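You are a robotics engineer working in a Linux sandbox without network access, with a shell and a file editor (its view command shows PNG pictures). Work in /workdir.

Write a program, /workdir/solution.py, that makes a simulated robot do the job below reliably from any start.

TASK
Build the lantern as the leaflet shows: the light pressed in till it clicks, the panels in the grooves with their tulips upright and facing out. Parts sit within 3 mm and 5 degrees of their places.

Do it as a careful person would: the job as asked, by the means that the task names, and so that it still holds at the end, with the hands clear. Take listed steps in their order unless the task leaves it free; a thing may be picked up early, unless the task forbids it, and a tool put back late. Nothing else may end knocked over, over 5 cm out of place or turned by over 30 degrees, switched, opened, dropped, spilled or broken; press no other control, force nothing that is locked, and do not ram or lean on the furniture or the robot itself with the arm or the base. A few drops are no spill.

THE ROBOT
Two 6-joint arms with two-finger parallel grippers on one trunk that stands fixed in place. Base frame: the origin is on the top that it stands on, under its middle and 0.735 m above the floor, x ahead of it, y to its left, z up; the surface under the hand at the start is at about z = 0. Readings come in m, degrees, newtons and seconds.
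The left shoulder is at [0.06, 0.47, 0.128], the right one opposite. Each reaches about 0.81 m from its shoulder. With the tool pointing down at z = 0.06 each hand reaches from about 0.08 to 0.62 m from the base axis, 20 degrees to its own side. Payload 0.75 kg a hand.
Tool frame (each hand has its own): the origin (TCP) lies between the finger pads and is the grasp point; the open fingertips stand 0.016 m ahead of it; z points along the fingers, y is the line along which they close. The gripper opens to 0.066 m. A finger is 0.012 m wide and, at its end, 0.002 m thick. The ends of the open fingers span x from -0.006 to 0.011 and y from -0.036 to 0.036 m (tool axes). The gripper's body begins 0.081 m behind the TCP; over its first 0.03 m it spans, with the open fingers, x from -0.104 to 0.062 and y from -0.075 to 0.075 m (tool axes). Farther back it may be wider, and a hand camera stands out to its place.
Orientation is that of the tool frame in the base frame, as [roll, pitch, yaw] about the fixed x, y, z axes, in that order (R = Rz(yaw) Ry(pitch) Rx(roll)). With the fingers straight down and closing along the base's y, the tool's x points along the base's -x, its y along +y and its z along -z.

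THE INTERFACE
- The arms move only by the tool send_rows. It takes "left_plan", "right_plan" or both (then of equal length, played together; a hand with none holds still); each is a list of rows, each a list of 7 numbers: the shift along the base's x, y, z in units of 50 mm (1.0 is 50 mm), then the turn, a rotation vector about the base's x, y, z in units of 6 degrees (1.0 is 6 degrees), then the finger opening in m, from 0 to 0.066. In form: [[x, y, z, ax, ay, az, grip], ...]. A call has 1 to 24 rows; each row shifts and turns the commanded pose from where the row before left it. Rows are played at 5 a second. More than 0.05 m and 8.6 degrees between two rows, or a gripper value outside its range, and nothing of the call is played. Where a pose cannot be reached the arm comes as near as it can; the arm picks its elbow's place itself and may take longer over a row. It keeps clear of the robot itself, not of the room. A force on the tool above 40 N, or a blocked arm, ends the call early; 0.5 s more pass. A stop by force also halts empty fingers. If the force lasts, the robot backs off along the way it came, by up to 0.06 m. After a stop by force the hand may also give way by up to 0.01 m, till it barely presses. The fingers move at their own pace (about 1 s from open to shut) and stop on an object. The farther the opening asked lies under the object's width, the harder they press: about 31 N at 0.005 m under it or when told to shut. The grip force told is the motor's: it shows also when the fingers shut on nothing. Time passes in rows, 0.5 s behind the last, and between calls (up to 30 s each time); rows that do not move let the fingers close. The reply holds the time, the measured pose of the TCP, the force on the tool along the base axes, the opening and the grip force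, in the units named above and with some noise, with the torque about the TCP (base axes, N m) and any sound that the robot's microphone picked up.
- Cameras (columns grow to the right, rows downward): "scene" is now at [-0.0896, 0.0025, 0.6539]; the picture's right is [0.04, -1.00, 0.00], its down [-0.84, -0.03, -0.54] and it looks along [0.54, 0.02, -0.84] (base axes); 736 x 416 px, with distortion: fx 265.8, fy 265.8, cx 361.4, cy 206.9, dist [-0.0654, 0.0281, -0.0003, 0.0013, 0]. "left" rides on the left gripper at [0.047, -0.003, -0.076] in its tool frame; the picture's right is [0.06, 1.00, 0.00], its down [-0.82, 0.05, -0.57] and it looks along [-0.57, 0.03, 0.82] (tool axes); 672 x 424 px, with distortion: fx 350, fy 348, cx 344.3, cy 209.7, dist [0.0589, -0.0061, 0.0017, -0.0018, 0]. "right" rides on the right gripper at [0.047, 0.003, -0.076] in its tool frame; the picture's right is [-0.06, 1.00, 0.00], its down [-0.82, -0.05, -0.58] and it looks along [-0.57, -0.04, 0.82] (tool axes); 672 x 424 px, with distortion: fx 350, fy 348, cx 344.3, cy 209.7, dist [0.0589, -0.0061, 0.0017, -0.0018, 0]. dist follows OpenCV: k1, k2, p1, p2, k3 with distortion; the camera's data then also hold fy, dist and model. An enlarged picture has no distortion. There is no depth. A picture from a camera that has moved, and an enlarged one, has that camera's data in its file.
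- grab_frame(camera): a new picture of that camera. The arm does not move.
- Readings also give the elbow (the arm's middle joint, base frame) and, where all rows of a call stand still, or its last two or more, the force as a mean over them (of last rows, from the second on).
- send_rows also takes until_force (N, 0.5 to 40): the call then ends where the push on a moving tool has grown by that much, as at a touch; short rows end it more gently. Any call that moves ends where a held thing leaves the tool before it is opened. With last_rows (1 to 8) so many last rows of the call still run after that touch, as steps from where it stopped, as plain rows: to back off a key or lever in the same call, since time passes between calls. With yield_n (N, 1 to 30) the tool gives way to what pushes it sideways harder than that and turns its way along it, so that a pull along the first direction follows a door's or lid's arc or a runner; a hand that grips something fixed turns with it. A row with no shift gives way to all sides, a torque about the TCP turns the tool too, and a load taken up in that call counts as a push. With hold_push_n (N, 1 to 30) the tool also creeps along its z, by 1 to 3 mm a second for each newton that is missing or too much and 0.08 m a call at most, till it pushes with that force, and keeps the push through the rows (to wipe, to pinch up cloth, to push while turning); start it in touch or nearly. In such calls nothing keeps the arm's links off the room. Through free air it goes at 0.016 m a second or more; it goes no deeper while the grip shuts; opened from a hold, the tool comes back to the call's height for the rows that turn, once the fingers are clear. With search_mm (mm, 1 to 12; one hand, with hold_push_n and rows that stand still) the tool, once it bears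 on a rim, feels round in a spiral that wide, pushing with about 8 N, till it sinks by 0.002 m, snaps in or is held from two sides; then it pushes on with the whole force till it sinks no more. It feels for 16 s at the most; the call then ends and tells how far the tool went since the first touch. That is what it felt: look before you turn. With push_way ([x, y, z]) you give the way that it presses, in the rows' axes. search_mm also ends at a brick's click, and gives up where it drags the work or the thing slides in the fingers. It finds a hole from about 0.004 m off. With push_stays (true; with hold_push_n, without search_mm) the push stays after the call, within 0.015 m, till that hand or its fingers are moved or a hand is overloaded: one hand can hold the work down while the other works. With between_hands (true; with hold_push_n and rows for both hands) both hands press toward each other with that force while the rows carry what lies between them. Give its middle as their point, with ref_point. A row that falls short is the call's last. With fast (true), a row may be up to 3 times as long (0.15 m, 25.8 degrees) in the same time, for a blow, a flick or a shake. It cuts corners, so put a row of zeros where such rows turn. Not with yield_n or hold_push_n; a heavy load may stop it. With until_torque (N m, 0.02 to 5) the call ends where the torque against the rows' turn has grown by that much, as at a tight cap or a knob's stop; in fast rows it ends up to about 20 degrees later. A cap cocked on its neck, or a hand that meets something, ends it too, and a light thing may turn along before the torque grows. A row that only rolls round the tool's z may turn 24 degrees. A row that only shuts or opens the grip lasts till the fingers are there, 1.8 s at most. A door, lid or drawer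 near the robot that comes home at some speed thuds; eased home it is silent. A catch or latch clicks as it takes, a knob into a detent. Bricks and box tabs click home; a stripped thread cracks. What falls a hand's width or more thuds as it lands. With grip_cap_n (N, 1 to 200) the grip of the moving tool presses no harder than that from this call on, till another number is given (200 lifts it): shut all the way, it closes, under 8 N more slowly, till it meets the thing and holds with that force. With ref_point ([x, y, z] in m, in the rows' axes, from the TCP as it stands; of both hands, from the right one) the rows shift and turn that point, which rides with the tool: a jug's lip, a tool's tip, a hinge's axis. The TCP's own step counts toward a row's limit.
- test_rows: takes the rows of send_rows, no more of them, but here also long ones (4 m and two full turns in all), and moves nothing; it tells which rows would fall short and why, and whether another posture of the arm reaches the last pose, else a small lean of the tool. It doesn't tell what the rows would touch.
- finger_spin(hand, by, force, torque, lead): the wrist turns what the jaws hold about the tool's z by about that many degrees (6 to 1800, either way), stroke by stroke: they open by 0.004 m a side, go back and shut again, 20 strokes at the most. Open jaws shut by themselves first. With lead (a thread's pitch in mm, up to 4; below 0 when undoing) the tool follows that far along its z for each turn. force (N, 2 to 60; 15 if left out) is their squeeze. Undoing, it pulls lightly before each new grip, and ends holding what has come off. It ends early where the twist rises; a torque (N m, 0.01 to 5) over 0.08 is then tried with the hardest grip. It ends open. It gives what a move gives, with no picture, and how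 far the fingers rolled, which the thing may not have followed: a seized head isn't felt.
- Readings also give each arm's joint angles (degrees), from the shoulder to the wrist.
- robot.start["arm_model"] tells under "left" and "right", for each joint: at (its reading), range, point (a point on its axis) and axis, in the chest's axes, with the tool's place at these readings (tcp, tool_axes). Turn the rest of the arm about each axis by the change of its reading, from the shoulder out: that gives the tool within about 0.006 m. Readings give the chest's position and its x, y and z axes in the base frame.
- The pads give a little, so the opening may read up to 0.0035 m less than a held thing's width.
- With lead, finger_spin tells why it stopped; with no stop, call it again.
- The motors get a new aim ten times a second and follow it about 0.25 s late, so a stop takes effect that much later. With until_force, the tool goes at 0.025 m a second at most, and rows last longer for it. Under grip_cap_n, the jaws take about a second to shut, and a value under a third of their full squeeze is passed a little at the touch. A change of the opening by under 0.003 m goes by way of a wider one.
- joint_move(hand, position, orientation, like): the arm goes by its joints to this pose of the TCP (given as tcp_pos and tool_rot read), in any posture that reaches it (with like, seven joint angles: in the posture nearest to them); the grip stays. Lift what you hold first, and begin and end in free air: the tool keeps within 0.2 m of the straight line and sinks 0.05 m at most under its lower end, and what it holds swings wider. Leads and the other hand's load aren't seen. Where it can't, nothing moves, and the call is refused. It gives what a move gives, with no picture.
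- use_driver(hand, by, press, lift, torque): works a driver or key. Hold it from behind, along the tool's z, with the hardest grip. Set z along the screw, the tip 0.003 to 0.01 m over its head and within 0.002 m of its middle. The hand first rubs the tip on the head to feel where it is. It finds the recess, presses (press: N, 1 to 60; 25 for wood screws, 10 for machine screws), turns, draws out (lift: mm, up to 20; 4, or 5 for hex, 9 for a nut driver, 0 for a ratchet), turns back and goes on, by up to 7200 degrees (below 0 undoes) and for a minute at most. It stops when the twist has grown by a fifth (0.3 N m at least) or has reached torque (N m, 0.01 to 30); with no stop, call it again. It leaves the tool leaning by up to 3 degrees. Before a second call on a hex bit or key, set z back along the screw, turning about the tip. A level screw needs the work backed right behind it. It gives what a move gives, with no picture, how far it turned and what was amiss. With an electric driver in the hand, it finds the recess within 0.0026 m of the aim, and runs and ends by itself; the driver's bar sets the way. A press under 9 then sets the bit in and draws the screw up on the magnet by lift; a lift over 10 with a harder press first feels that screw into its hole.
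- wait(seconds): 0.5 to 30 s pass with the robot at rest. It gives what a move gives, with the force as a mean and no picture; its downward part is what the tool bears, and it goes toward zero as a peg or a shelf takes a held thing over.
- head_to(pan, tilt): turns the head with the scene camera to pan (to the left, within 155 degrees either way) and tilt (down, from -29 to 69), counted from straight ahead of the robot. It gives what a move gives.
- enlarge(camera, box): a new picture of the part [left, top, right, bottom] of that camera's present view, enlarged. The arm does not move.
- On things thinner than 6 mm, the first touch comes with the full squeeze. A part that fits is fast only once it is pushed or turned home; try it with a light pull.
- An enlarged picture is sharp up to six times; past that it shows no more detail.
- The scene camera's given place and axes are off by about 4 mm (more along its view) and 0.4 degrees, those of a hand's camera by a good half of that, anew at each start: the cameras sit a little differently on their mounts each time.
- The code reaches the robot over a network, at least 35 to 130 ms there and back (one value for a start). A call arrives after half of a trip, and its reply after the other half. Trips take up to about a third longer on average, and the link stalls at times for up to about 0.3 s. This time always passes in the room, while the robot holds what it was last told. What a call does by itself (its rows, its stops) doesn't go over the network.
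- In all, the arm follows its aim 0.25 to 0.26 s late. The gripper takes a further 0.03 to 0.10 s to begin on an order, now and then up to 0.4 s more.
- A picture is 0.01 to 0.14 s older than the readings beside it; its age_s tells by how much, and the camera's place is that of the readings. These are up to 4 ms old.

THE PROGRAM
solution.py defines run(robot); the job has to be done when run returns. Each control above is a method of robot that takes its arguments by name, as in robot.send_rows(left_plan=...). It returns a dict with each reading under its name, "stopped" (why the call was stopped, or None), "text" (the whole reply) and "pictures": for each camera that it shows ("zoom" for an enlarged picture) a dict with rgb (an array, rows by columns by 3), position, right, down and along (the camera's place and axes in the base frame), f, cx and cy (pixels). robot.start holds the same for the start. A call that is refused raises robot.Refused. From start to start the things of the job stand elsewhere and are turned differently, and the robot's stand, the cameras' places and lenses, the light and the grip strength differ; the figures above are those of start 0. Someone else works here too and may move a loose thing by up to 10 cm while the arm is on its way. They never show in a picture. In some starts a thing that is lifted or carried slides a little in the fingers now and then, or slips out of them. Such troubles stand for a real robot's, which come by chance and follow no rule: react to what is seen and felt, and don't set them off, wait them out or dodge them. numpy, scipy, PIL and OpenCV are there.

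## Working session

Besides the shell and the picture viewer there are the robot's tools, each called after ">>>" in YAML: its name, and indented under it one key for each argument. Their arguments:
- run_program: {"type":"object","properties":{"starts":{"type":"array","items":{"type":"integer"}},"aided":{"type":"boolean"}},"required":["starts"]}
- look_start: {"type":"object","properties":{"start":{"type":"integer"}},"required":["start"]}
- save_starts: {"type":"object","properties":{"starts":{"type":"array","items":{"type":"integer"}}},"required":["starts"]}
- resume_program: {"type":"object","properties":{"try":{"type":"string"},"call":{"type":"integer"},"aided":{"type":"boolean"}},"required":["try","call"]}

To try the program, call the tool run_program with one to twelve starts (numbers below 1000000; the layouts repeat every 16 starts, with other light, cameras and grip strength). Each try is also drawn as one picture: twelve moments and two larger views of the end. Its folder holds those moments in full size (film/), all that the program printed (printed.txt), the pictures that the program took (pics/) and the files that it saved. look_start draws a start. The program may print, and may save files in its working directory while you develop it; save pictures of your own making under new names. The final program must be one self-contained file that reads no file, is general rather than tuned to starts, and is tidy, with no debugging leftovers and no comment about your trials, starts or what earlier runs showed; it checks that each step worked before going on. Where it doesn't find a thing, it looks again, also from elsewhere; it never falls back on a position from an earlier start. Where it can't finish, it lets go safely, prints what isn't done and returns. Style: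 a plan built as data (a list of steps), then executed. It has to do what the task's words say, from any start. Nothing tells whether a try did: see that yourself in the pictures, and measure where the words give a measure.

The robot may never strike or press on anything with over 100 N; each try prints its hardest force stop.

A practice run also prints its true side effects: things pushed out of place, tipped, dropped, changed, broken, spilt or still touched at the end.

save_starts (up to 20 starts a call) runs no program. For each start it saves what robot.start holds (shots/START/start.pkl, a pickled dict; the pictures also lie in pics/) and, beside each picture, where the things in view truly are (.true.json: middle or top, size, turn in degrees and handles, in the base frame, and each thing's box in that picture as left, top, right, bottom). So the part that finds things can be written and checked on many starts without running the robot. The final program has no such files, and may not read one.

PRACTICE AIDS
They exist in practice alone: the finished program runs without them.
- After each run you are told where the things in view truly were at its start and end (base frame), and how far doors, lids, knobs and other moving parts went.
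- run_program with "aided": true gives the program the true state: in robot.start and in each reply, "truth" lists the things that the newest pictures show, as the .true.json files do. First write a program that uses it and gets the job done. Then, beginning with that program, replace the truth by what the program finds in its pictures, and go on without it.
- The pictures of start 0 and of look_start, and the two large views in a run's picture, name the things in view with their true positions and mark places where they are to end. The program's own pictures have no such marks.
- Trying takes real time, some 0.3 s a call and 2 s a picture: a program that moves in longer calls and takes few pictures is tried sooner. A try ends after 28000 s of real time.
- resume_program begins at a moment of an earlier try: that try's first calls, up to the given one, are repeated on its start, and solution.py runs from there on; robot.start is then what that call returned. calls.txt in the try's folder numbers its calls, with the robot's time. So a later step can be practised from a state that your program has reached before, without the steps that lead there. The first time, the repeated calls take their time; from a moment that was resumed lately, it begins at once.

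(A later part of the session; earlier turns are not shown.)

```bash
cd /workdir && ls && wc -l src/*.py && cat build.sh res.sh e1.py devrun.py
```

```text
build.sh
dev.py
devrun.py
e1.py
e2.py
mont.py
o1.txt
o2.txt
old
pics
plot.py
rep.py
res.sh
runs
shots
solution.py
src
start0
state_tmp.py
synth.py
t1.py
t10.py
t11.py
t12.py
t2.py
t3.py
t4.py
t5.py
t6.py
t7.py
t8.py
t9.py
   82 src/a_core.py
  215 src/b_shapes.py
  319 src/c_view.py
   66 src/d_chain.py
  241 src/e_arm.py
  150 src/f_rig.py
  272 src/g_eyes.py
   98 src/h_plan.py
  189 src/i_work.py
   11 src/z_main.py
 1643 total
#!/bin/bash
cd /workdir; cat src/[a-y]_*.py devrun.py "$@" > solution.py; python3 -c "import ast;ast.parse(open('solution.py').read())"
#!/bin/bash
# res.sh try call extra.py
cd /workdir; python3 - "$1" "$2" > state_tmp.py <<'PY'
import sys,zlib,base64,glob
d=sorted(glob.glob(f'/workdir/runs/{sys.argv[1]}*'))[0]
print('STATE=%r\nCALL=%s'%(base64.b64encode(zlib.compress(open(f'{d}/state_{sys.argv[2]}.pkl','rb').read())),sys.argv[2]))
PY
shift; shift; ./build.sh state_tmp.py "$@"
def run(robot):
    if 'STATE' in globals(): rig=resumed(robot)
    else: rig=Builder(wrapped(robot));rig.survey();check(rig)
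    try:
        for step in plan()[len(rig.fitted):]:
            rig.fit_part(step);check(rig)
    except Exception: P(traceback.format_exc()[-700:])
import pickle, time, traceback, io, base64, zlib
np.set_printoptions(precision=2,suppress=True,linewidth=200)
def P(*a): print(*[round(float(x),2) if isinstance(x,(float,np.floating)) else x for x in a],file=open('out.txt','a'))
class Recorder:
    def __init__(s,robot):
        s.r=robot;s.start=robot.start;s.Refused=robot.Refused;s.n=0;s.f=open('log.pkl','wb');s.keep('start',{},robot.start)
    def keep(s,name,kw,rep):
        d=dict(rep);d['pictures']={k:{a:b for a,b in v.items() if a!='rgb'} for k,v in (rep.get('pictures') or {}).items()}
        pickle.dump((name,kw,d),s.f);s.f.flush()
    def __getattr__(s,name):
        def f(**kw):
            s.n+=1;rep=getattr(s.r,name)(**kw);s.keep(name,kw,rep);return rep
        return f
class Pk(pickle.Pickler):
    def persistent_id(s,o):
        if type(o).__name__ in('Recorder','Replay'): return 'ROBOT'
        if isinstance(o,np.ndarray) and o.size>100000: return 'BIG'
        if isinstance(o,(type,type(P))) and globals().get(o.__name__) is o: return o.__name__
class Un(pickle.Unpickler):
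    def persistent_load(s,k): return s.robot if k=='ROBOT' else None if k=='BIG' else globals()[k]
def dump(o,name): Pk(open(name,'wb')).dump(o)
def undump(data,robot):
    u=Un(io.BytesIO(data));u.robot=robot;return u.load()
def overlay(view,bodies,scenery=(),col=(0,255,255)):
    im=view.rgb.copy()
    for b in bodies:
        t=Trace(view,b,scenery,spacing=4)
        for u,v in np.round(t.pixels()).astype(int): im[v:v+1,u:u+1]=col;im[v+1,u]=col;im[v,u+1]=col
    return im
def shot(name,ims):
    h=max(i.shape[0] for i in ims);w=max(i.shape[1] for i in ims);cols=min(2,len(ims))
    o=np.zeros((h*((len(ims)+cols-1)//cols),w*cols,3),np.uint8)
    for k,i in enumerate(ims): o[(k//cols)*h:(k//cols)*h+i.shape[0],(k%cols)*w:(k%cols)*w+i.shape[1]]=i
    cv2.imwrite(name+'.jpg',o[...,::-1],[cv2.IMWRITE_JPEG_QUALITY,92])
def spy(cls):
    obs=cls.observe
    def observe(s,targets,arms=(),focus=None,views=()):
        w=[b.where for b in targets];t=[a.tool for a in arms];t0=time.process_time();r=obs(s,targets,arms,focus,views)
        P('  obs',s.robot.n,*[f'{b.name} {x:.2f} {gap(v,b.where).round(1)}' for b,v,x in zip(targets,w,r)],*[f'{a.side[0]}{gap(x,a.tool).round(1)}' for a,x in zip(arms,t)],'%.1fs'%(time.process_time()-t0))
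        if type(s.robot).__name__=='Recorder':
            ims=[]
            for v in s.views:
                v2=copy.copy(v);v2.rgb=overlay(v,[b for b in s.landmarks() if b not in targets],s.things,(255,0,255));ims.append(overlay(v2,targets,s.things))
            shot('o%03d'%s.robot.n,ims)
        return r
    cls.observe=observe
    st=Arm.trim
    def trim(s,target,point=(0,0,0),*a,**k):
        e=lambda:((apply(s.tool,point)-apply(target,point))/MM).round(1);e0=e();n=s.rig.robot.n;r=st(s,target,point,*a,**k)
        P('  trim',n,e0,'->',e(),gap(target,s.tool)[3:].round(1),s.rig.robot.n-n);return r
    Arm.trim=trim
spy(Watcher)
def wrapped(robot): return Recorder(robot) if type(robot).__name__!='Replay' else robot
def check(rig): dump(rig,f'state_{rig.robot.n}.pkl');P('state',rig.robot.n)
def resumed(robot):
    robot=wrapped(robot);rig=undump(zlib.decompress(base64.b64decode(STATE)),robot)
    if type(robot).__name__=='Recorder': robot.n=CALL
    return rig
```

```bash
cd /workdir && cat src/a_core.py src/b_shapes.py
```

```text
import copy
import itertools

import cv2
import numpy as np
from scipy.spatial.transform import Rotation

MM = 0.001
UP = np.array([0.0, 0.0, 1.0])


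# ---------------------------------------------------------------- geometry
def unit(v):
    v = np.asarray(v, float)
    return v / np.maximum(np.linalg.norm(v, axis=-1, keepdims=True), 1e-12)


def norm(v):
    return float(np.linalg.norm(v))


def wrap(angle, period=360.0):
    return (angle + period / 2) % period - period / 2


def turn(vector):
    """Rotation matrix of a rotation vector in degrees."""
    return cv2.Rodrigues(np.radians(np.asarray(vector, float)))[0]


def turn_of(matrix):
    """Rotation vector, in degrees, of a rotation matrix."""
    return Rotation.from_matrix(matrix[:3, :3]).as_rotvec(degrees=True)


def pose(position=(0, 0, 0), rotation=None, yaw=0.0):
    result = np.eye(4)
    result[:3, :3] = turn([0, 0, yaw]) if rotation is None else rotation
    result[:3, 3] = position
    return result


def inverse(a):
    return pose(-a[:3, :3].T @ a[:3, 3], a[:3, :3].T)


def apply(a, points):
    return np.asarray(points, float) @ a[:3, :3].T + a[:3, 3]


def shifted(a, shift):
    return pose(a[:3, 3] + shift, a[:3, :3])


def raised(a, height):
    return shifted(a, UP * height)


def nudged(a, step):
    """The pose shifted by step[:3] (mm) and turned about its own origin by step[3:] (degrees)."""
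    return pose(a[:3, 3] + np.asarray(step[:3]) * MM, turn(step[3:]) @ a[:3, :3])


def gap(a, b):
    """The step that nudges pose a into pose b."""
    return np.r_[(b[:3, 3] - a[:3, 3]) / MM, turn_of(b[:3, :3] @ a[:3, :3].T)]


def yaw_of(a):
    return float(np.degrees(np.arctan2(a[1, 0] - a[0, 1], a[0, 0] + a[1, 1])))


def tilt_of(a):
    return float(np.degrees(np.arccos(np.clip(a[2, 2], -1, 1))))


def doubt_of(shift, height=None, tilt=0.0, yaw=None):
    """The covariance of a pose from its standard deviations (mm, degrees)."""
    sigmas = [shift, shift, shift if height is None else height, tilt, tilt, tilt if yaw is None else yaw]
    return np.diag(np.maximum(sigmas, 1e-3) ** 2)


# ---------------------------------------------------------------- the kit
class Shape:
    """A rigid thing as its edges (straight, or round about z) and the boxes that fill it; given in mm."""

    def __init__(self):
        self.lines, self.rings, self.barrels, self.solids = [], [], [], np.zeros((0, 2, 3))
        self.see_through = False  # whether the boxes are too rough to hide the shape's own edges

    def line(self, a, b):
        self.lines.append(np.array([a, b], float) * MM)

    def outline(self, corners, z):
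        for a, b in zip(corners, corners[1:] + corners[:1]):
            self.line((*a, z), (*b, z))

    def prism(self, corners, low, high):
        self.outline(corners, low)
        self.outline(corners, high)
        for corner in corners:
            self.line((*corner, low), (*corner, high))

    def solid(self, a, b):
        self.solids = np.vstack([self.solids, [np.sort(np.array([a, b], float), axis=0) * MM]])

    def box(self, low, high):
        self.prism([(low[0], low[1]), (high[0], low[1]), (high[0], high[1]), (low[0], high[1])], low[2], high[2])
        self.solid(low, high)

    def ring(self, z, radius, x=0.0, y=0.0):
        self.rings.append(np.array([x, y, z, radius], float) * MM)

    def barrel(self, low, high, radius, x=0.0, y=0.0):
        self.barrels.append(np.array([x, y, low, high, radius], float) * MM)
        for angle in np.radians([12, 28, 45, 62, 78]):
            a, b = radius * np.cos(angle), radius * np.sin(angle)
            self.solid((x - a, y - b, low), (x + a, y + b, high))

    def corners(self):
        return np.array(list(itertools.product(*zip(self.solids[:, 0].min(0), self.solids[:, 1].max(0)))))

    def skin(self, step=0.014):
        """Points all over the surface."""
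        points = []
        for low, high in self.solids:
            ticks = [np.linspace(a, b, int(np.ceil((b - a) / step)) + 1) for a, b in zip(low, high)]
            grid = np.stack(np.meshgrid(*ticks), -1).reshape(-1, 3)
            points.append(grid[((grid == low) | (grid == high)).any(1)])
        return np.vstack(points)

    def edge_points(self, eye, step):
        """Points along the edges as seen from eye (in the shape's axes), their directions and edge numbers."""
        lines = list(self.lines)
        for x, y, low, high, radius in self.barrels:
            away = eye[:2] - (x, y)
            spread = np.arccos(min(1.0, radius / max(norm(away), 1e-6)))
            for angle in np.arctan2(away[1], away[0]) + np.array([-spread, spread]):
                foot = (x + radius * np.cos(angle), y + radius * np.sin(angle))
                lines.append(np.array([(*foot, low), (*foot, high)]))
        lines = np.array(lines).reshape(-1, 2, 3)
        spans = lines[:, 1] - lines[:, 0]
        counts = np.clip(np.linalg.norm(spans, axis=1) / step + 0.6, 0, 30).astype(int)
        numbers = [np.repeat(np.arange(len(lines)), counts)]
        shares = (np.arange(counts.sum()) - (np.cumsum(counts) - counts)[numbers[0]] + 0.5) / counts[numbers[0]]
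        points, ways = [lines[numbers[0], 0] + spans[numbers[0]] * shares[:, None]], [unit(spans)[numbers[0]]]
        for k, (x, y, z, radius) in enumerate(self.rings):
            quarter = int(np.clip(np.pi * radius / 2 / step, 1, 14))
            angles = np.linspace(0, 2 * np.pi, 4 * quarter, endpoint=False)
            points.append(np.c_[x + radius * np.cos(angles), y + radius * np.sin(angles), z + 0 * angles])
            ways.append(np.c_[-np.sin(angles), np.cos(angles), 0 * angles])
            numbers.append(len(lines) + 4 * k + np.arange(4 * quarter) // quarter)
        return np.vstack(points), np.vstack(ways), np.concatenate(numbers)


def square(half, x=0.0, y=0.0):
    return [(x - half, y - half), (x + half, y - half), (x + half, y + half), (x - half, y + half)]


PLINTH_TOP, BOARD_TOP, RACK_TOP, RAIL_TOP = 28, 9, 25, 21  # heights over the table
CORNER = 55  # of the posts from the lantern's middle, along either side
RECESS_DEPTH, TENON, POST, PEG = 7, 15, 129, 14
PANEL_HALF, PANEL_HEIGHT, FRAME_THICK, WINDOW = 49, 128, 9, 42
LID_PLUG, LID_THICK, KNOB = 7, 5, 24
RACK_POSTS = [(-105, y) for y in (-96, -32, 32, 96)]  # on their boards
RACK_PANELS = [(x, 60) for x in (-105, -35, 35, 105)]


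def plinth_shape():
    """Origin in the middle of the top."""
    shape = Shape()
    shape.box((-70, -70, 3 - PLINTH_TOP), (70, 70, 0))
    shape.ring(0, 25.5)
    for x, y in square(CORNER):
        shape.outline(square(7.25, x, y), 0)
    return shape


def light_shape():
    """Origin in the middle of the underside."""
    shape = Shape()
    shape.barrel(0, 21, 25)
    for z, radius in ((0, 25), (21, 25), (21, 20)):
        shape.ring(z, radius)
    shape.solid((-10, -10, 0), (10, 10, 25))
    return shape


def post_shape():
    """Origin in the middle of the shoulder; the grooves face +x and +y."""
    shape = Shape()
    side, floor = 2.1, 5.4
    shape.prism([(-10, -10), (10, -10), (10, -side), (floor, -side), (floor, side), (10, side), (10, 10),
                 (side, 10), (side, floor), (-side, floor), (-side, 10), (-10, 10)], 0, POST)
    shape.lines = [line for line in shape.lines if line[:, 2].min() > 0 or np.abs(line[:, :2]).max(1).min() > 9 * MM]
    for a, b in (((-10, -10), (10, -side)), ((-10, -10), (-side, 10)), ((-10, -10), (floor, floor)),
                 ((side, side), (10, 10))):
        shape.solid((*a, 0), (*b, POST))
    shape.box((-7, -7, 1.2 - TENON), (7, 7, 1))
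    shape.barrel(POST, POST + PEG - 3, 3.9)
    shape.ring(POST + PEG, 2.5)
    shape.solid((-1.8, -1.8, POST), (1.8, 1.8, POST + PEG))
    return shape


def panel_shape():
    """Origin in the middle of the lower edge; the tulip faces -x."""
    shape = Shape()
    shape.box((-1.5, -PANEL_HALF, 0), (1.5, PANEL_HALF, PANEL_HEIGHT))
    return shape


def frame_shape():
    """Origin in the middle of the underside."""
    shape = Shape()
    shape.prism(square(70), 0, FRAME_THICK)
    shape.prism(square(WINDOW), 0, FRAME_THICK)
    for x, y in square(CORNER):
        shape.ring(FRAME_THICK, 4.3, x, y)
    for side in (-1, 1):
        shape.solid((-70, side * WINDOW, 0), (70, side * 70, FRAME_THICK))
        shape.solid((side * WINDOW, -70, 0), (side * 70, 70, FRAME_THICK))
    return shape


def lid_shape():
    """Origin in the middle of the plate's underside."""
    shape = Shape()
    shape.box((-48, -48, 0), (48, 48, LID_THICK))
    shape.solid((-41, -41, -LID_PLUG), (41, 41, 1))
    shape.barrel(LID_THICK, LID_THICK + 10, 6.7)
    shape.barrel(LID_THICK + 10, LID_THICK + KNOB - 0.6, 10.6)
    for z, radius in ((0, 6.7), (10, 10.6), (KNOB - 0.5, 10.3)):
        shape.ring(LID_THICK + z, radius)
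    return shape


def post_board_shape(loaded=False):
    """Origin in the middle of the underside; loaded, with the posts in their rack."""
    shape = Shape()
    shape.box((-145, -135, 0), (145, 135, BOARD_TOP))
    shape.box((-122, -120, BOARD_TOP), (-88, 120, RACK_TOP))
    for x, y in RACK_POSTS if loaded else ():
        shape.box((x - 10, y - 10, RACK_TOP), (x + 10, y + 10, RACK_TOP + POST))
        shape.barrel(RACK_TOP + POST, RACK_TOP + POST + PEG - 3, 3.9, x, y)
    return shape


def panel_board_shape(loaded=False):
    """Origin in the middle of the underside; loaded, with the panels in their rack."""
    shape = Shape()
    shape.box((-145, -135, 0), (145, 135, BOARD_TOP))
    shape.box((-123, -1, BOARD_TOP), (123, 121, RACK_TOP))
    for x, y in RACK_PANELS if loaded else ():
        shape.box((x + 1.5, y - PANEL_HALF, RACK_TOP), (x + 4.5, y + PANEL_HALF, BOARD_TOP + PANEL_HEIGHT))
    return shape


def leaflet_shape():
    """Origin in the middle of the lower edge; it leans back towards +x."""
    shape = Shape()
    corners = [(0, -210, 2), (0, 210, 2), (183, 210, 264), (183, -210, 264)]
    for a, b in zip(corners, corners[1:] + corners[:1]):
        shape.line(a, b)
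    for k in range(8):
        shape.solid((23 * k + 10, -210, 0), (193, 210, 33 * k + 30))
    shape.see_through = True
    return shape


def hand_shape(opening):
    """The gripper in its tool frame."""
    shape = Shape()
    half = opening / 2 / MM
    for side, front in itertools.product((-1, 1), (16, 6, -4, -14, -24, -34)):
        back = 26 - front
        shape.solid((-2 - 0.34 * back, side * (half + 0.08 * (16 - front)), front),
                    (8.2 + 0.24 * back, side * (half + 2 + 0.42 * back), front - 10 if front > -34 else -70))
    shape.solid((-24, -76, -70), (24, 76, -100))
    shape.solid((-36, -25, -100), (22, 25, -140))
    shape.solid((-106, -24, -92), (-58, 24, -140))
    shape.solid((-58, -12, -110), (-36, 12, -140))
    shape.solid((24, -11, -80), (64, 11, -97))
    return shape


def fingertip_shape(opening):
    """The edges of the fingers that their own camera sees, in the tool frame."""
    shape = Shape()
    half = opening / 2 / MM
    for side in (-1, 1):
        shape.line((8.2, side * half, 16), (-1.8, side * half, 16))
        shape.line((-1.8, side * half, 16), (-17.3, side * (half + 4.1), -30))
        shape.line((8.2, side * (half + 1.8), 16), (15.4, side * (half + 17.2), -20))
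    return shape
```

```bash
cd /workdir && cat src/c_view.py src/d_chain.py
```

```text
# ---------------------------------------------------------------- pictures
class Body:
    """Something with a pose in the room (where) and that pose's covariance (doubt; mm, degrees)."""

    def __init__(self, name, shape=None, where=None, doubt=None):
        self.name, self.shape, self.where = name, shape, where
        self.doubt = doubt_of(0) if doubt is None else doubt


class View:
    """A picture, taken by a camera that sits at `mount` on the body `carrier`."""
    BINS = 12

    def __init__(self, picture, carrier=None, mount=None, blockers=()):
        self.rgb = np.ascontiguousarray(picture["rgb"])
        self.size = np.array(self.rgb.shape[1::-1])
        axes = np.column_stack([picture[key] for key in ("right", "down", "along")])
        self.told = pose(picture["position"], Rotation.from_matrix(axes).as_matrix())
        self.carrier = carrier or Body("camera", where=self.told)
        self.mount = np.eye(4) if mount is None else mount
        self.blockers = list(blockers)
        self.focal = np.array([picture["f"], picture.get("fy", picture["f"])], float)
        self.centre = np.array([picture["cx"], picture["cy"]], float)
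        self.dist = np.array(picture.get("dist", np.zeros(5)), float)
        self.smooth = cv2.GaussianBlur(self.rgb.astype(np.float32), (0, 0), 0.8)
        self._edges = {}

    @property
    def place(self):
        """The camera's pose: x to the picture's right, y down, z along the view."""
        return self.carrier.where @ self.mount

    def pixels_of(self, local):
        depth = np.maximum(local[..., 2], 1e-3)
        x, y = np.clip(local[..., 0] / depth, -2.5, 2.5), np.clip(local[..., 1] / depth, -2.5, 2.5)
        if self.dist.any():
            k1, k2, p1, p2, k3 = self.dist.tolist()
            r = x * x + y * y
            scale = 1 + r * (k1 + r * (k2 + r * k3)) + 2 * (p1 * y + p2 * x)
            x, y = x * scale + p2 * r, y * scale + p1 * r
        return np.stack([x, y], -1) * self.focal + self.centre

    def project(self, points):
        return self.pixels_of(apply(inverse(self.place), points))

    def on_level(self, pixels, z):
        """Where the rays of these pixels meet the level z."""
        flat = ((np.asarray(pixels, float) - self.centre) / self.focal).reshape(-1, 1, 2)
        flat = cv2.undistortPoints(flat, np.eye(3), self.dist).reshape(-1, 2)
        ways = np.c_[flat, np.ones(len(flat))] @ self.place[:3, :3].T
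        return self.place[:3, 3] + ways * (z - self.place[2, 3]) / np.minimum(ways[:, 2:], -1e-3)

    def shows(self, points, bodies=(), margin=3):
        """Which of the points lie in the picture and behind none of the bodies, nor behind the robot."""
        local = apply(inverse(self.place), points)
        pixels = self.pixels_of(local)
        keep = (local[:, 2] > 0.01) & ((pixels >= margin) & (pixels < self.size - 1 - margin)).all(1)
        for body in (*bodies, *self.blockers):
            keep[keep] = ~hidden(points[keep], self.place[:3, 3], body)
        return keep

    def colours(self, pixels):
        grid = np.asarray(pixels, np.float32).reshape(len(pixels), -1, 2)
        values = cv2.remap(self.smooth, grid, None, cv2.INTER_LINEAR, borderMode=cv2.BORDER_REPLICATE)
        return values.reshape(np.shape(pixels)[:-1] + (3,))

    def edge_maps(self, slack):
        """For each direction of an edge's normal, how clearly such an edge lies within slack pixels (0 to 1)."""
        if not self._edges:
            gx = cv2.Sobel(tone(self.smooth), cv2.CV_32F, 1, 0, scale=0.125)
            gy = cv2.Sobel(tone(self.smooth), cv2.CV_32F, 0, 1, scale=0.125)
            xx, xy, yy = (cv2.GaussianBlur(product.sum(2), (0, 0), 0.8) for product in (gx * gx, gx * gy, gy * gy))
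            strength, angle = np.sqrt(np.hypot(xx - yy, 2 * xy)), 0.5 * np.arctan2(2 * xy, xx - yy)
            clear = strength ** 2 / (strength ** 2 + max(0.018, 3 * float(np.median(strength))) ** 2)
            clear *= np.clip(2 * (1.1 - cv2.blur(strength, (9, 9)) / (strength + 1e-4)), 0, 1)
            offs = [np.square(wrap(angle - k * np.pi / self.BINS, np.pi) / 0.3) for k in range(self.BINS)]
            self._edges[0] = np.array([clear / (1 + off * off * off) for off in offs], np.float32)
        if slack not in self._edges:
            disc = cv2.getStructuringElement(cv2.MORPH_ELLIPSE, (2 * slack + 1,) * 2)
            self._edges[slack] = np.array([cv2.GaussianBlur(cv2.dilate(layer, disc), (0, 0), 0.4 + 0.5 * slack)
                                           for layer in self._edges[0]])
        return self._edges[slack]


def tone(rgb):
    """Log brightness and two log colour ratios, in which an edge looks alike in sun and shade."""
    return np.log(rgb + 25) @ np.array([[1 / 3, 1.5, 0.5], [1 / 3, -1.5, 0.5], [1 / 3, 0, -1]], np.float32)


def hidden(points, eye, body):
    """Which of the points the body hides from the eye."""
    if not len(body.shape.solids) or not len(points):
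        return np.zeros(len(points), bool)
    back = inverse(body.where)
    start = apply(back, points)[:, None]
    way = apply(back, eye) - start
    way[np.abs(way) < 1e-9] = 1e-9
    a, b = (body.shape.solids[:, 0] + 5e-5 - start) / way, (body.shape.solids[:, 1] - 5e-5 - start) / way
    enter, leave = np.minimum(a, b).max(2), np.maximum(a, b).min(2)
    return ((enter < leave) & (leave > 0) & (leave < 1)).any(1)


# ---------------------------------------------------------------- matching shapes to pictures
class Trace:
    """The points on a body's edges that a view should show."""

    def __init__(self, view, body, scenery=(), spacing=6.0, margin=3):
        eye = view.place[:3, 3]
        middle = apply(body.where, body.shape.corners().mean(0)) if len(body.shape.solids) else body.where[:3, 3]
        points, ways, numbers = body.shape.edge_points(apply(inverse(body.where), eye),
                                                       spacing * norm(middle - eye) / view.focal[0])
        world = apply(body.where, points)
        sight = unit(world - eye)
        keep = np.linalg.norm(np.cross(sight, ways @ body.where[:3, :3].T), axis=1) > 0.1
        if not body.shape.see_through:
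            keep &= ~hidden(world, eye, body)
        keep[keep] = view.shows((world - 2 * MM * sight)[keep], [other for other in scenery if other.shape is not body.shape], margin)
        self.view, self.body = view, body
        self.points, self.ways, self.numbers = points[keep], ways[keep], numbers[keep]

    def __len__(self):
        return len(self.points)

    def pixels(self, shift=0.0):
        return self.view.project(apply(self.body.where, self.points) + shift)

    def normals(self):
        along = unit(self.pixels(1e-4 * self.ways @ self.body.where[:3, :3].T) - self.pixels())
        return np.c_[-along[:, 1], along[:, 0]]

    def sweep(self, reach, slack):
        """The match for every shift in the picture of up to reach pixels."""
        maps = self.view.edge_maps(slack)
        size = 2 * reach + 1
        total = np.zeros((size, size), np.float32)
        for (u, v), k in zip(np.round(self.pixels()).astype(int) - reach, direction_bins(self.normals())):
            left, top = max(0, -u), max(0, -v)
            right, bottom = min(size, self.view.size[0] - u), min(size, self.view.size[1] - v)
            if left < right and top < bottom:
                total[top:bottom, left:right] += maps[k, v + top:v + bottom, u + left:u + right]
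        return total / max(len(self), 20)

    def feel(self, reach):
        """Looks across the edge at each point for edges in the picture, up to reach pixels away."""
        self.origin, self.normal = self.pixels(), self.normals()
        along = np.c_[self.normal[:, 1], -self.normal[:, 0]]
        offsets = np.arange(-reach - 2, reach + 3, dtype=float)
        base = self.origin[:, None] + self.normal[:, None] * offsets[None, :, None]
        profile = sum(self.view.colours(base + side * along[:, None]) for side in (-2.2, -0.7, 0.7, 2.2)) / 4
        slope = np.linalg.norm(profile[:, 2:] - profile[:, :-2], axis=2)
        contrast = np.linalg.norm(tone(profile[:, 3:-1]) - tone(profile[:, 1:-3]), axis=2) / 2
        before, here, after = slope[:, :-2], slope[:, 1:-1], slope[:, 2:]
        peak = (here > before) & (here >= after)
        self.offsets = offsets[2:-2] + np.where(peak, 0.5 * (after - before) / (2 * here - before - after + 1e-9), 0)
        self.clear = np.where(peak, contrast ** 2 / (contrast ** 2 + 0.02 ** 2), 0)
        self.gain = np.column_stack([((self.pixels(shift) - self.origin) * self.normal).sum(1) / 0.01
                                     for shift in 0.01 * MM * np.eye(3)])

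    def slopes(self, about):
        """How far each point moves across its edge (pixels) for a step of the body about the given point."""
        lever = (apply(self.body.where, self.points) - about) / MM
        return np.c_[self.gain, np.cross(lever, self.gain) * np.radians(1)]

    def residuals(self, sigma):
        """For each point: how far the likeliest edge lies from it (pixels), and how much that counts."""
        off = self.offsets - ((self.pixels() - self.origin) * self.normal).sum(1)[:, None]
        likely = self.clear * np.exp(-0.5 * (off / sigma) ** 2)
        best = np.arange(len(off)), likely.argmax(1)
        return off[best], likely[best]


def direction_bins(normals):
    return np.round(np.arctan2(normals[..., 1], normals[..., 0]) / np.pi * View.BINS).astype(int) % View.BINS


def search(mover, views, bodies, scenery=(), count=2500):
    """Moves a body, or a camera's carrier, within its doubt to where the bodies' edges match the views best."""
    traces = [Trace(view, body, scenery, spacing=9.0) for view in views for body in bodies]
    thinning = sum(map(len, traces)) // 260 + 1
    about, groups = mover.where[:3, 3], []
    for view in views:
        own = [trace for trace in traces if trace.view is view and len(trace)]
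        if own:
            points = np.vstack([apply(trace.body.where, trace.points) for trace in own])[::thinning]
            ways = np.vstack([trace.ways @ trace.body.where[:3, :3].T for trace in own])[::thinning]
            groups.append((view, (np.vstack([points, points + MM * ways]) - about).astype(np.float32)))
    if not groups:
        return 0.0

    def match(steps, slack):
        total, blur = 0.0, 0.0
        for view, points in groups:
            turns, shifts = Rotation.from_rotvec(steps[:, 3:], degrees=True).as_matrix(), steps[:, None, :3] * MM
            turns, shifts = (turns, -shifts @ turns) if view.carrier is mover else (turns.transpose(0, 2, 1), shifts)
            axes = view.place[:3, :3]
            local = points @ (turns @ axes).astype(np.float32) + ((shifts + about - view.place[:3, 3]) @ axes).astype(np.float32)
            pixels, ahead = np.split(view.pixels_of(local), 2, axis=1)
            bins = (direction_bins(ahead - pixels) + View.BINS // 2) % View.BINS
            inside = np.clip(pixels, 0, view.size - 1)
            u, v = np.round(inside).astype(int).transpose(2, 0, 1)
            total = total + np.where((inside == pixels).all(2), view.edge_maps(slack)[bins, v, u], 0.15).sum(1)
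            blur = max(blur, float(np.median(pixels[:200].std(0))))
        return total / sum(len(points) // 2 for _, points in groups), blur

    random, root = np.random.default_rng(0), np.linalg.cholesky(mover.doubt).T
    steps = random.normal(size=(count, 6)) @ root * 1.2
    blur = match(steps[:200], 0)[1]
    slack = int(np.clip(blur / 5, 1, 5))
    steps = steps[:int(np.clip(blur * 150, 300, count))]
    while True:
        scores = match(steps, slack)[0]
        order = np.argsort(0.002 * (np.linalg.solve(root.T, steps.T) ** 2).sum(0) - scores)
        if slack == 1 and len(steps) == 600:
            break
        best = steps[order[:24]]
        steps = np.vstack([best, np.repeat(best, 24, 0) + random.normal(size=(576, 6)) @ root * min(0.5, slack / blur)])
        slack = max(1, slack * 2 // 3)
    mover.where = nudged(mover.where, steps[order[0]])
    return float(scores[order[0]])


class Fit:
    """Fits bodies and cameras to the views together; each is held to its prior pose by its doubt."""

    def __init__(self, views, bodies, scenery=(), priors=None, sigmas=(3.0, 1.8, 1.2, 0.9)):
        self.movers = list(dict.fromkeys([view.carrier for view in views] + list(bodies)))
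        self.slot = {mover: slice(6 * k, 6 * k + 6) for k, mover in enumerate(self.movers)}
        self.priors = {mover: (priors or {}).get(mover, mover.where) for mover in self.movers}
        for count, sigma in enumerate(sigmas):
            if count % 2 == 0:
                traces = [Trace(view, body, scenery) for view in views for body in bodies]
                self.traces = [trace for trace in traces if len(trace) > 2]
            for trace in self.traces:
                trace.feel(int(2.5 * sigma) + 1)
            for _ in range(3):
                self._improve(sigma)
        self.matches = [(trace, trace.residuals(1.5)[1]) for trace in self.traces]

    def _improve(self, sigma):
        size = 6 * len(self.movers)
        information, push = np.zeros((size, size)), np.zeros(size)
        for mover, slot in self.slot.items():
            information[slot, slot] = np.linalg.inv(mover.doubt)
            push[slot] = information[slot, slot] @ gap(mover.where, self.priors[mover])
        for trace in self.traces:
            body, carrier = trace.body, trace.view.carrier
            off, weight = trace.residuals(sigma)
            weight = weight / sigma ** 2 / np.sqrt(np.bincount(trace.numbers)[trace.numbers])
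            slope = np.c_[trace.slopes(body.where[:3, 3]), -trace.slopes(carrier.where[:3, 3])]
            both = np.r_[self.slot[body], self.slot[carrier]]
            information[np.ix_(both, both)] += slope.T @ (slope * weight[:, None])
            push[both] += slope.T @ (off * weight)
        self.covariance = np.linalg.inv(information)
        step = self.covariance @ push
        for mover, slot in self.slot.items():
            mover.where = nudged(mover.where, step[slot])

    def _matches(self, movers):
        return np.concatenate([[]] + [match for trace, match in self.matches
                                      if all(mover in (trace.body, trace.view.carrier) for mover in movers)])

    def count(self, *movers):
        """How many edge points of this body, or in this carrier's views, or both, were looked for."""
        return len(self._matches(movers))

    def score(self, *movers):
        """How well those points matched, from 0 to 1."""
        return float(self._matches(movers).sum() / max(self.count(*movers), 15))

    def doubt(self, mover):
        return self.covariance[self.slot[mover], self.slot[mover]]


def candidates(view, shape, z, yaws, scenery=(), allowed=None, most=5, reach=60):
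    """The likeliest poses, anywhere in the view, of a shape that stands upright with its origin at the level z."""
    found, body = [], Body("candidate", shape)
    centres = np.array(list(itertools.product(*[np.linspace(reach, side - reach, int(np.ceil(side / 2 / reach)))
                                                for side in view.size])))
    for centre, spot in zip(centres, view.on_level(centres, z)):
        if allowed and not allowed(spot, reach * norm(spot - view.place[:3, 3]) / view.focal[0]):
            continue
        for yaw in yaws:
            body.where = pose(spot, yaw=yaw)
            scores = Trace(view, body, scenery, spacing=10.0, margin=-reach).sweep(reach, 2)
            shift = np.array(np.unravel_index(scores.argmax(), scores.shape)[::-1]) - reach
            found.append((scores.max(), pose(view.on_level([centre + shift], z)[0], yaw=yaw)))
    kept = []
    for _, where in sorted(found, key=lambda item: -item[0]):
        fresh = all(norm(where[:3, 3] - other[:3, 3]) > 0.015 for other in kept)
        if fresh and len(kept) < most and (not allowed or allowed(where[:3, 3], 0.0)):
            kept.append(where)
    return kept



def paleness(tones):
    return 0.5 * tones[..., 0] - np.hypot(tones[..., 1], tones[..., 2] - 0.05)


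def brassiness(tones):
    return tones[..., 2] - np.abs(tones[..., 1] - 0.1)


def spots(view, z, radius, colour, scenery=(), most=4):
    """The places on the level z where a patch of this radius stands out most in the given colour."""
    step = 2.5 * MM
    grid = np.stack(np.meshgrid(np.arange(0.02, 0.8, step), np.arange(-0.78, 0.78, step), [z]), -1)[:, :, 0]
    image = colour(tone(view.colours(view.project(grid))))
    size = radius / step
    inner = cv2.GaussianBlur(image, (0, 0), 0.45 * size)
    rim = [np.roll(inner, np.round(1.9 * size * np.array([np.cos(a), np.sin(a)])).astype(int), (0, 1))
           for a in np.radians(np.arange(0, 360, 30))]
    contrast = inner - np.sort(rim, axis=0)[-6:].mean(0)
    peaks = (contrast == cv2.dilate(contrast, np.ones((int(2 * size) | 1,) * 2))) & (contrast > 0.04)
    places, strengths = grid[peaks], contrast[peaks]
    shown = view.shows(places, scenery, margin=6)
    order = np.argsort(-strengths[shown])[:most]
    return list(zip(places[shown][order], strengths[shown][order]))

# ---------------------------------------------------------------- the arms
class Chain:
    """The kinematics of one arm, in its six moving joints (degrees); with all at zero it points straight up."""

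    def __init__(self, model, chest):
        self.moving = [k for k, (low, high) in enumerate(model["range"]) if high > low]
        self.range = np.array(model["range"])[self.moving]
        self.points = np.array(model["point"])[self.moving] + chest
        self.axes = unit(np.array(model["axis"])[self.moving])
        self.tool = pose(np.array(model["tcp"]) + chest, np.array(model["tool_axes"]).T)
        tool, points, axes = self.links(-np.array(model["at"])[self.moving])[:3]
        points[2:, :2] = points[2:, 0].mean(), points[0, 1]
        self.points, self.axes, self.tool = points, np.round(axes), pose([*points[2, :2], tool[2, 3]])
        self.shoulder = points[1]
        self.upper, self.fore, self.hand = points[2] - points[1], points[4, 2] - points[2, 2], tool[2, 3] - points[4, 2]

    def links(self, joints):
        """The tool's pose, a point and the direction of each joint's axis, and each link's rotation."""
        moved, points, axes, rotations = np.eye(4), [], [], []
        for point, axis, angle in zip(self.points, self.axes, joints):
            points.append(moved[:3, :3] @ point + moved[:3, 3])
            axes.append(moved[:3, :3] @ axis)
            rotation = turn(axis * angle)
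            moved = moved @ pose(point - rotation @ point, rotation)
            rotations.append(moved[:3, :3])
        return moved @ self.tool, np.array(points), np.array(axes), rotations

    def forward(self, joints):
        return self.links(joints)[0]

    def jacobian(self, joints):
        """The tool's pose, and its step (mm, degrees) for a degree of each joint."""
        tool, points, axes, _ = self.links(joints)
        return tool, np.vstack([np.cross(axes, tool[:3, 3] - points).T * np.radians(1) / MM, axes.T])

    def postures(self, target, margin=3.0):
        """The elbow-up postures that put the tool at the target, each joint `margin` inside its range."""
        x, y, z = target[:3, 3] - self.hand * target[:3, 2] - self.shoulder
        upper, reach = norm(self.upper), np.hypot(x, y)
        cosine = (reach ** 2 + z ** 2 - upper ** 2 - self.fore ** 2) / (2 * upper * self.fore)
        if abs(cosine) >= 1:
            return []
        bend, lean, side = np.arccos(cosine), np.arctan2(self.upper[0], self.upper[2]), self.axes[0, 2]
        lift = np.arctan2(reach, z) - np.arctan2(self.fore * np.sin(bend), upper + self.fore * cosine) - lean
        swing, lift, elbow = np.degrees([np.arctan2(y, x), lift, bend + lean])
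        wrist = (turn([0, 0, swing]) @ turn([0, lift + elbow, 0])).T @ target[:3, :3]
        roll, pitch, spin = np.degrees([np.arctan2(wrist[1, 2], wrist[0, 2]), np.arccos(np.clip(wrist[2, 2], -1, 1)),
                                        np.arctan2(wrist[2, 1], -wrist[2, 0])])
        found = [np.array([side * swing, lift, elbow, side * wrap(roll + flip), sign * pitch, side * wrap(spin + flip)])
                 for flip, sign in ((0, 1), (180, -1))]
        return [q for q in found if (q > self.range[:, 0] + margin).all() and (q < self.range[:, 1] - margin).all()]

    def spare(self, joints):
        """How many degrees the posture lies from a joint's limit or a stretched elbow."""
        return min((joints - self.range[:, 0]).min(), (self.range[:, 1] - joints).min(), (joints[2] - 20) / 2)

    def nearest(self, target, near, margin=0.5):
        """The posture for the target that is nearest to the given one, or None."""
        return min(self.postures(target, margin), key=lambda q: np.abs(q - near).sum(), default=None)


def hand_pose(position, heading=0.0, tilt=0.0, roll=0.0):
    """A tool pose whose fingers point down, tilted towards the heading, and close across it (roll 0 or 180)."""
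    return pose(position, turn([0, 0, heading]) @ turn([0, 180 - tilt, 0]) @ turn([0, 0, roll]))
```

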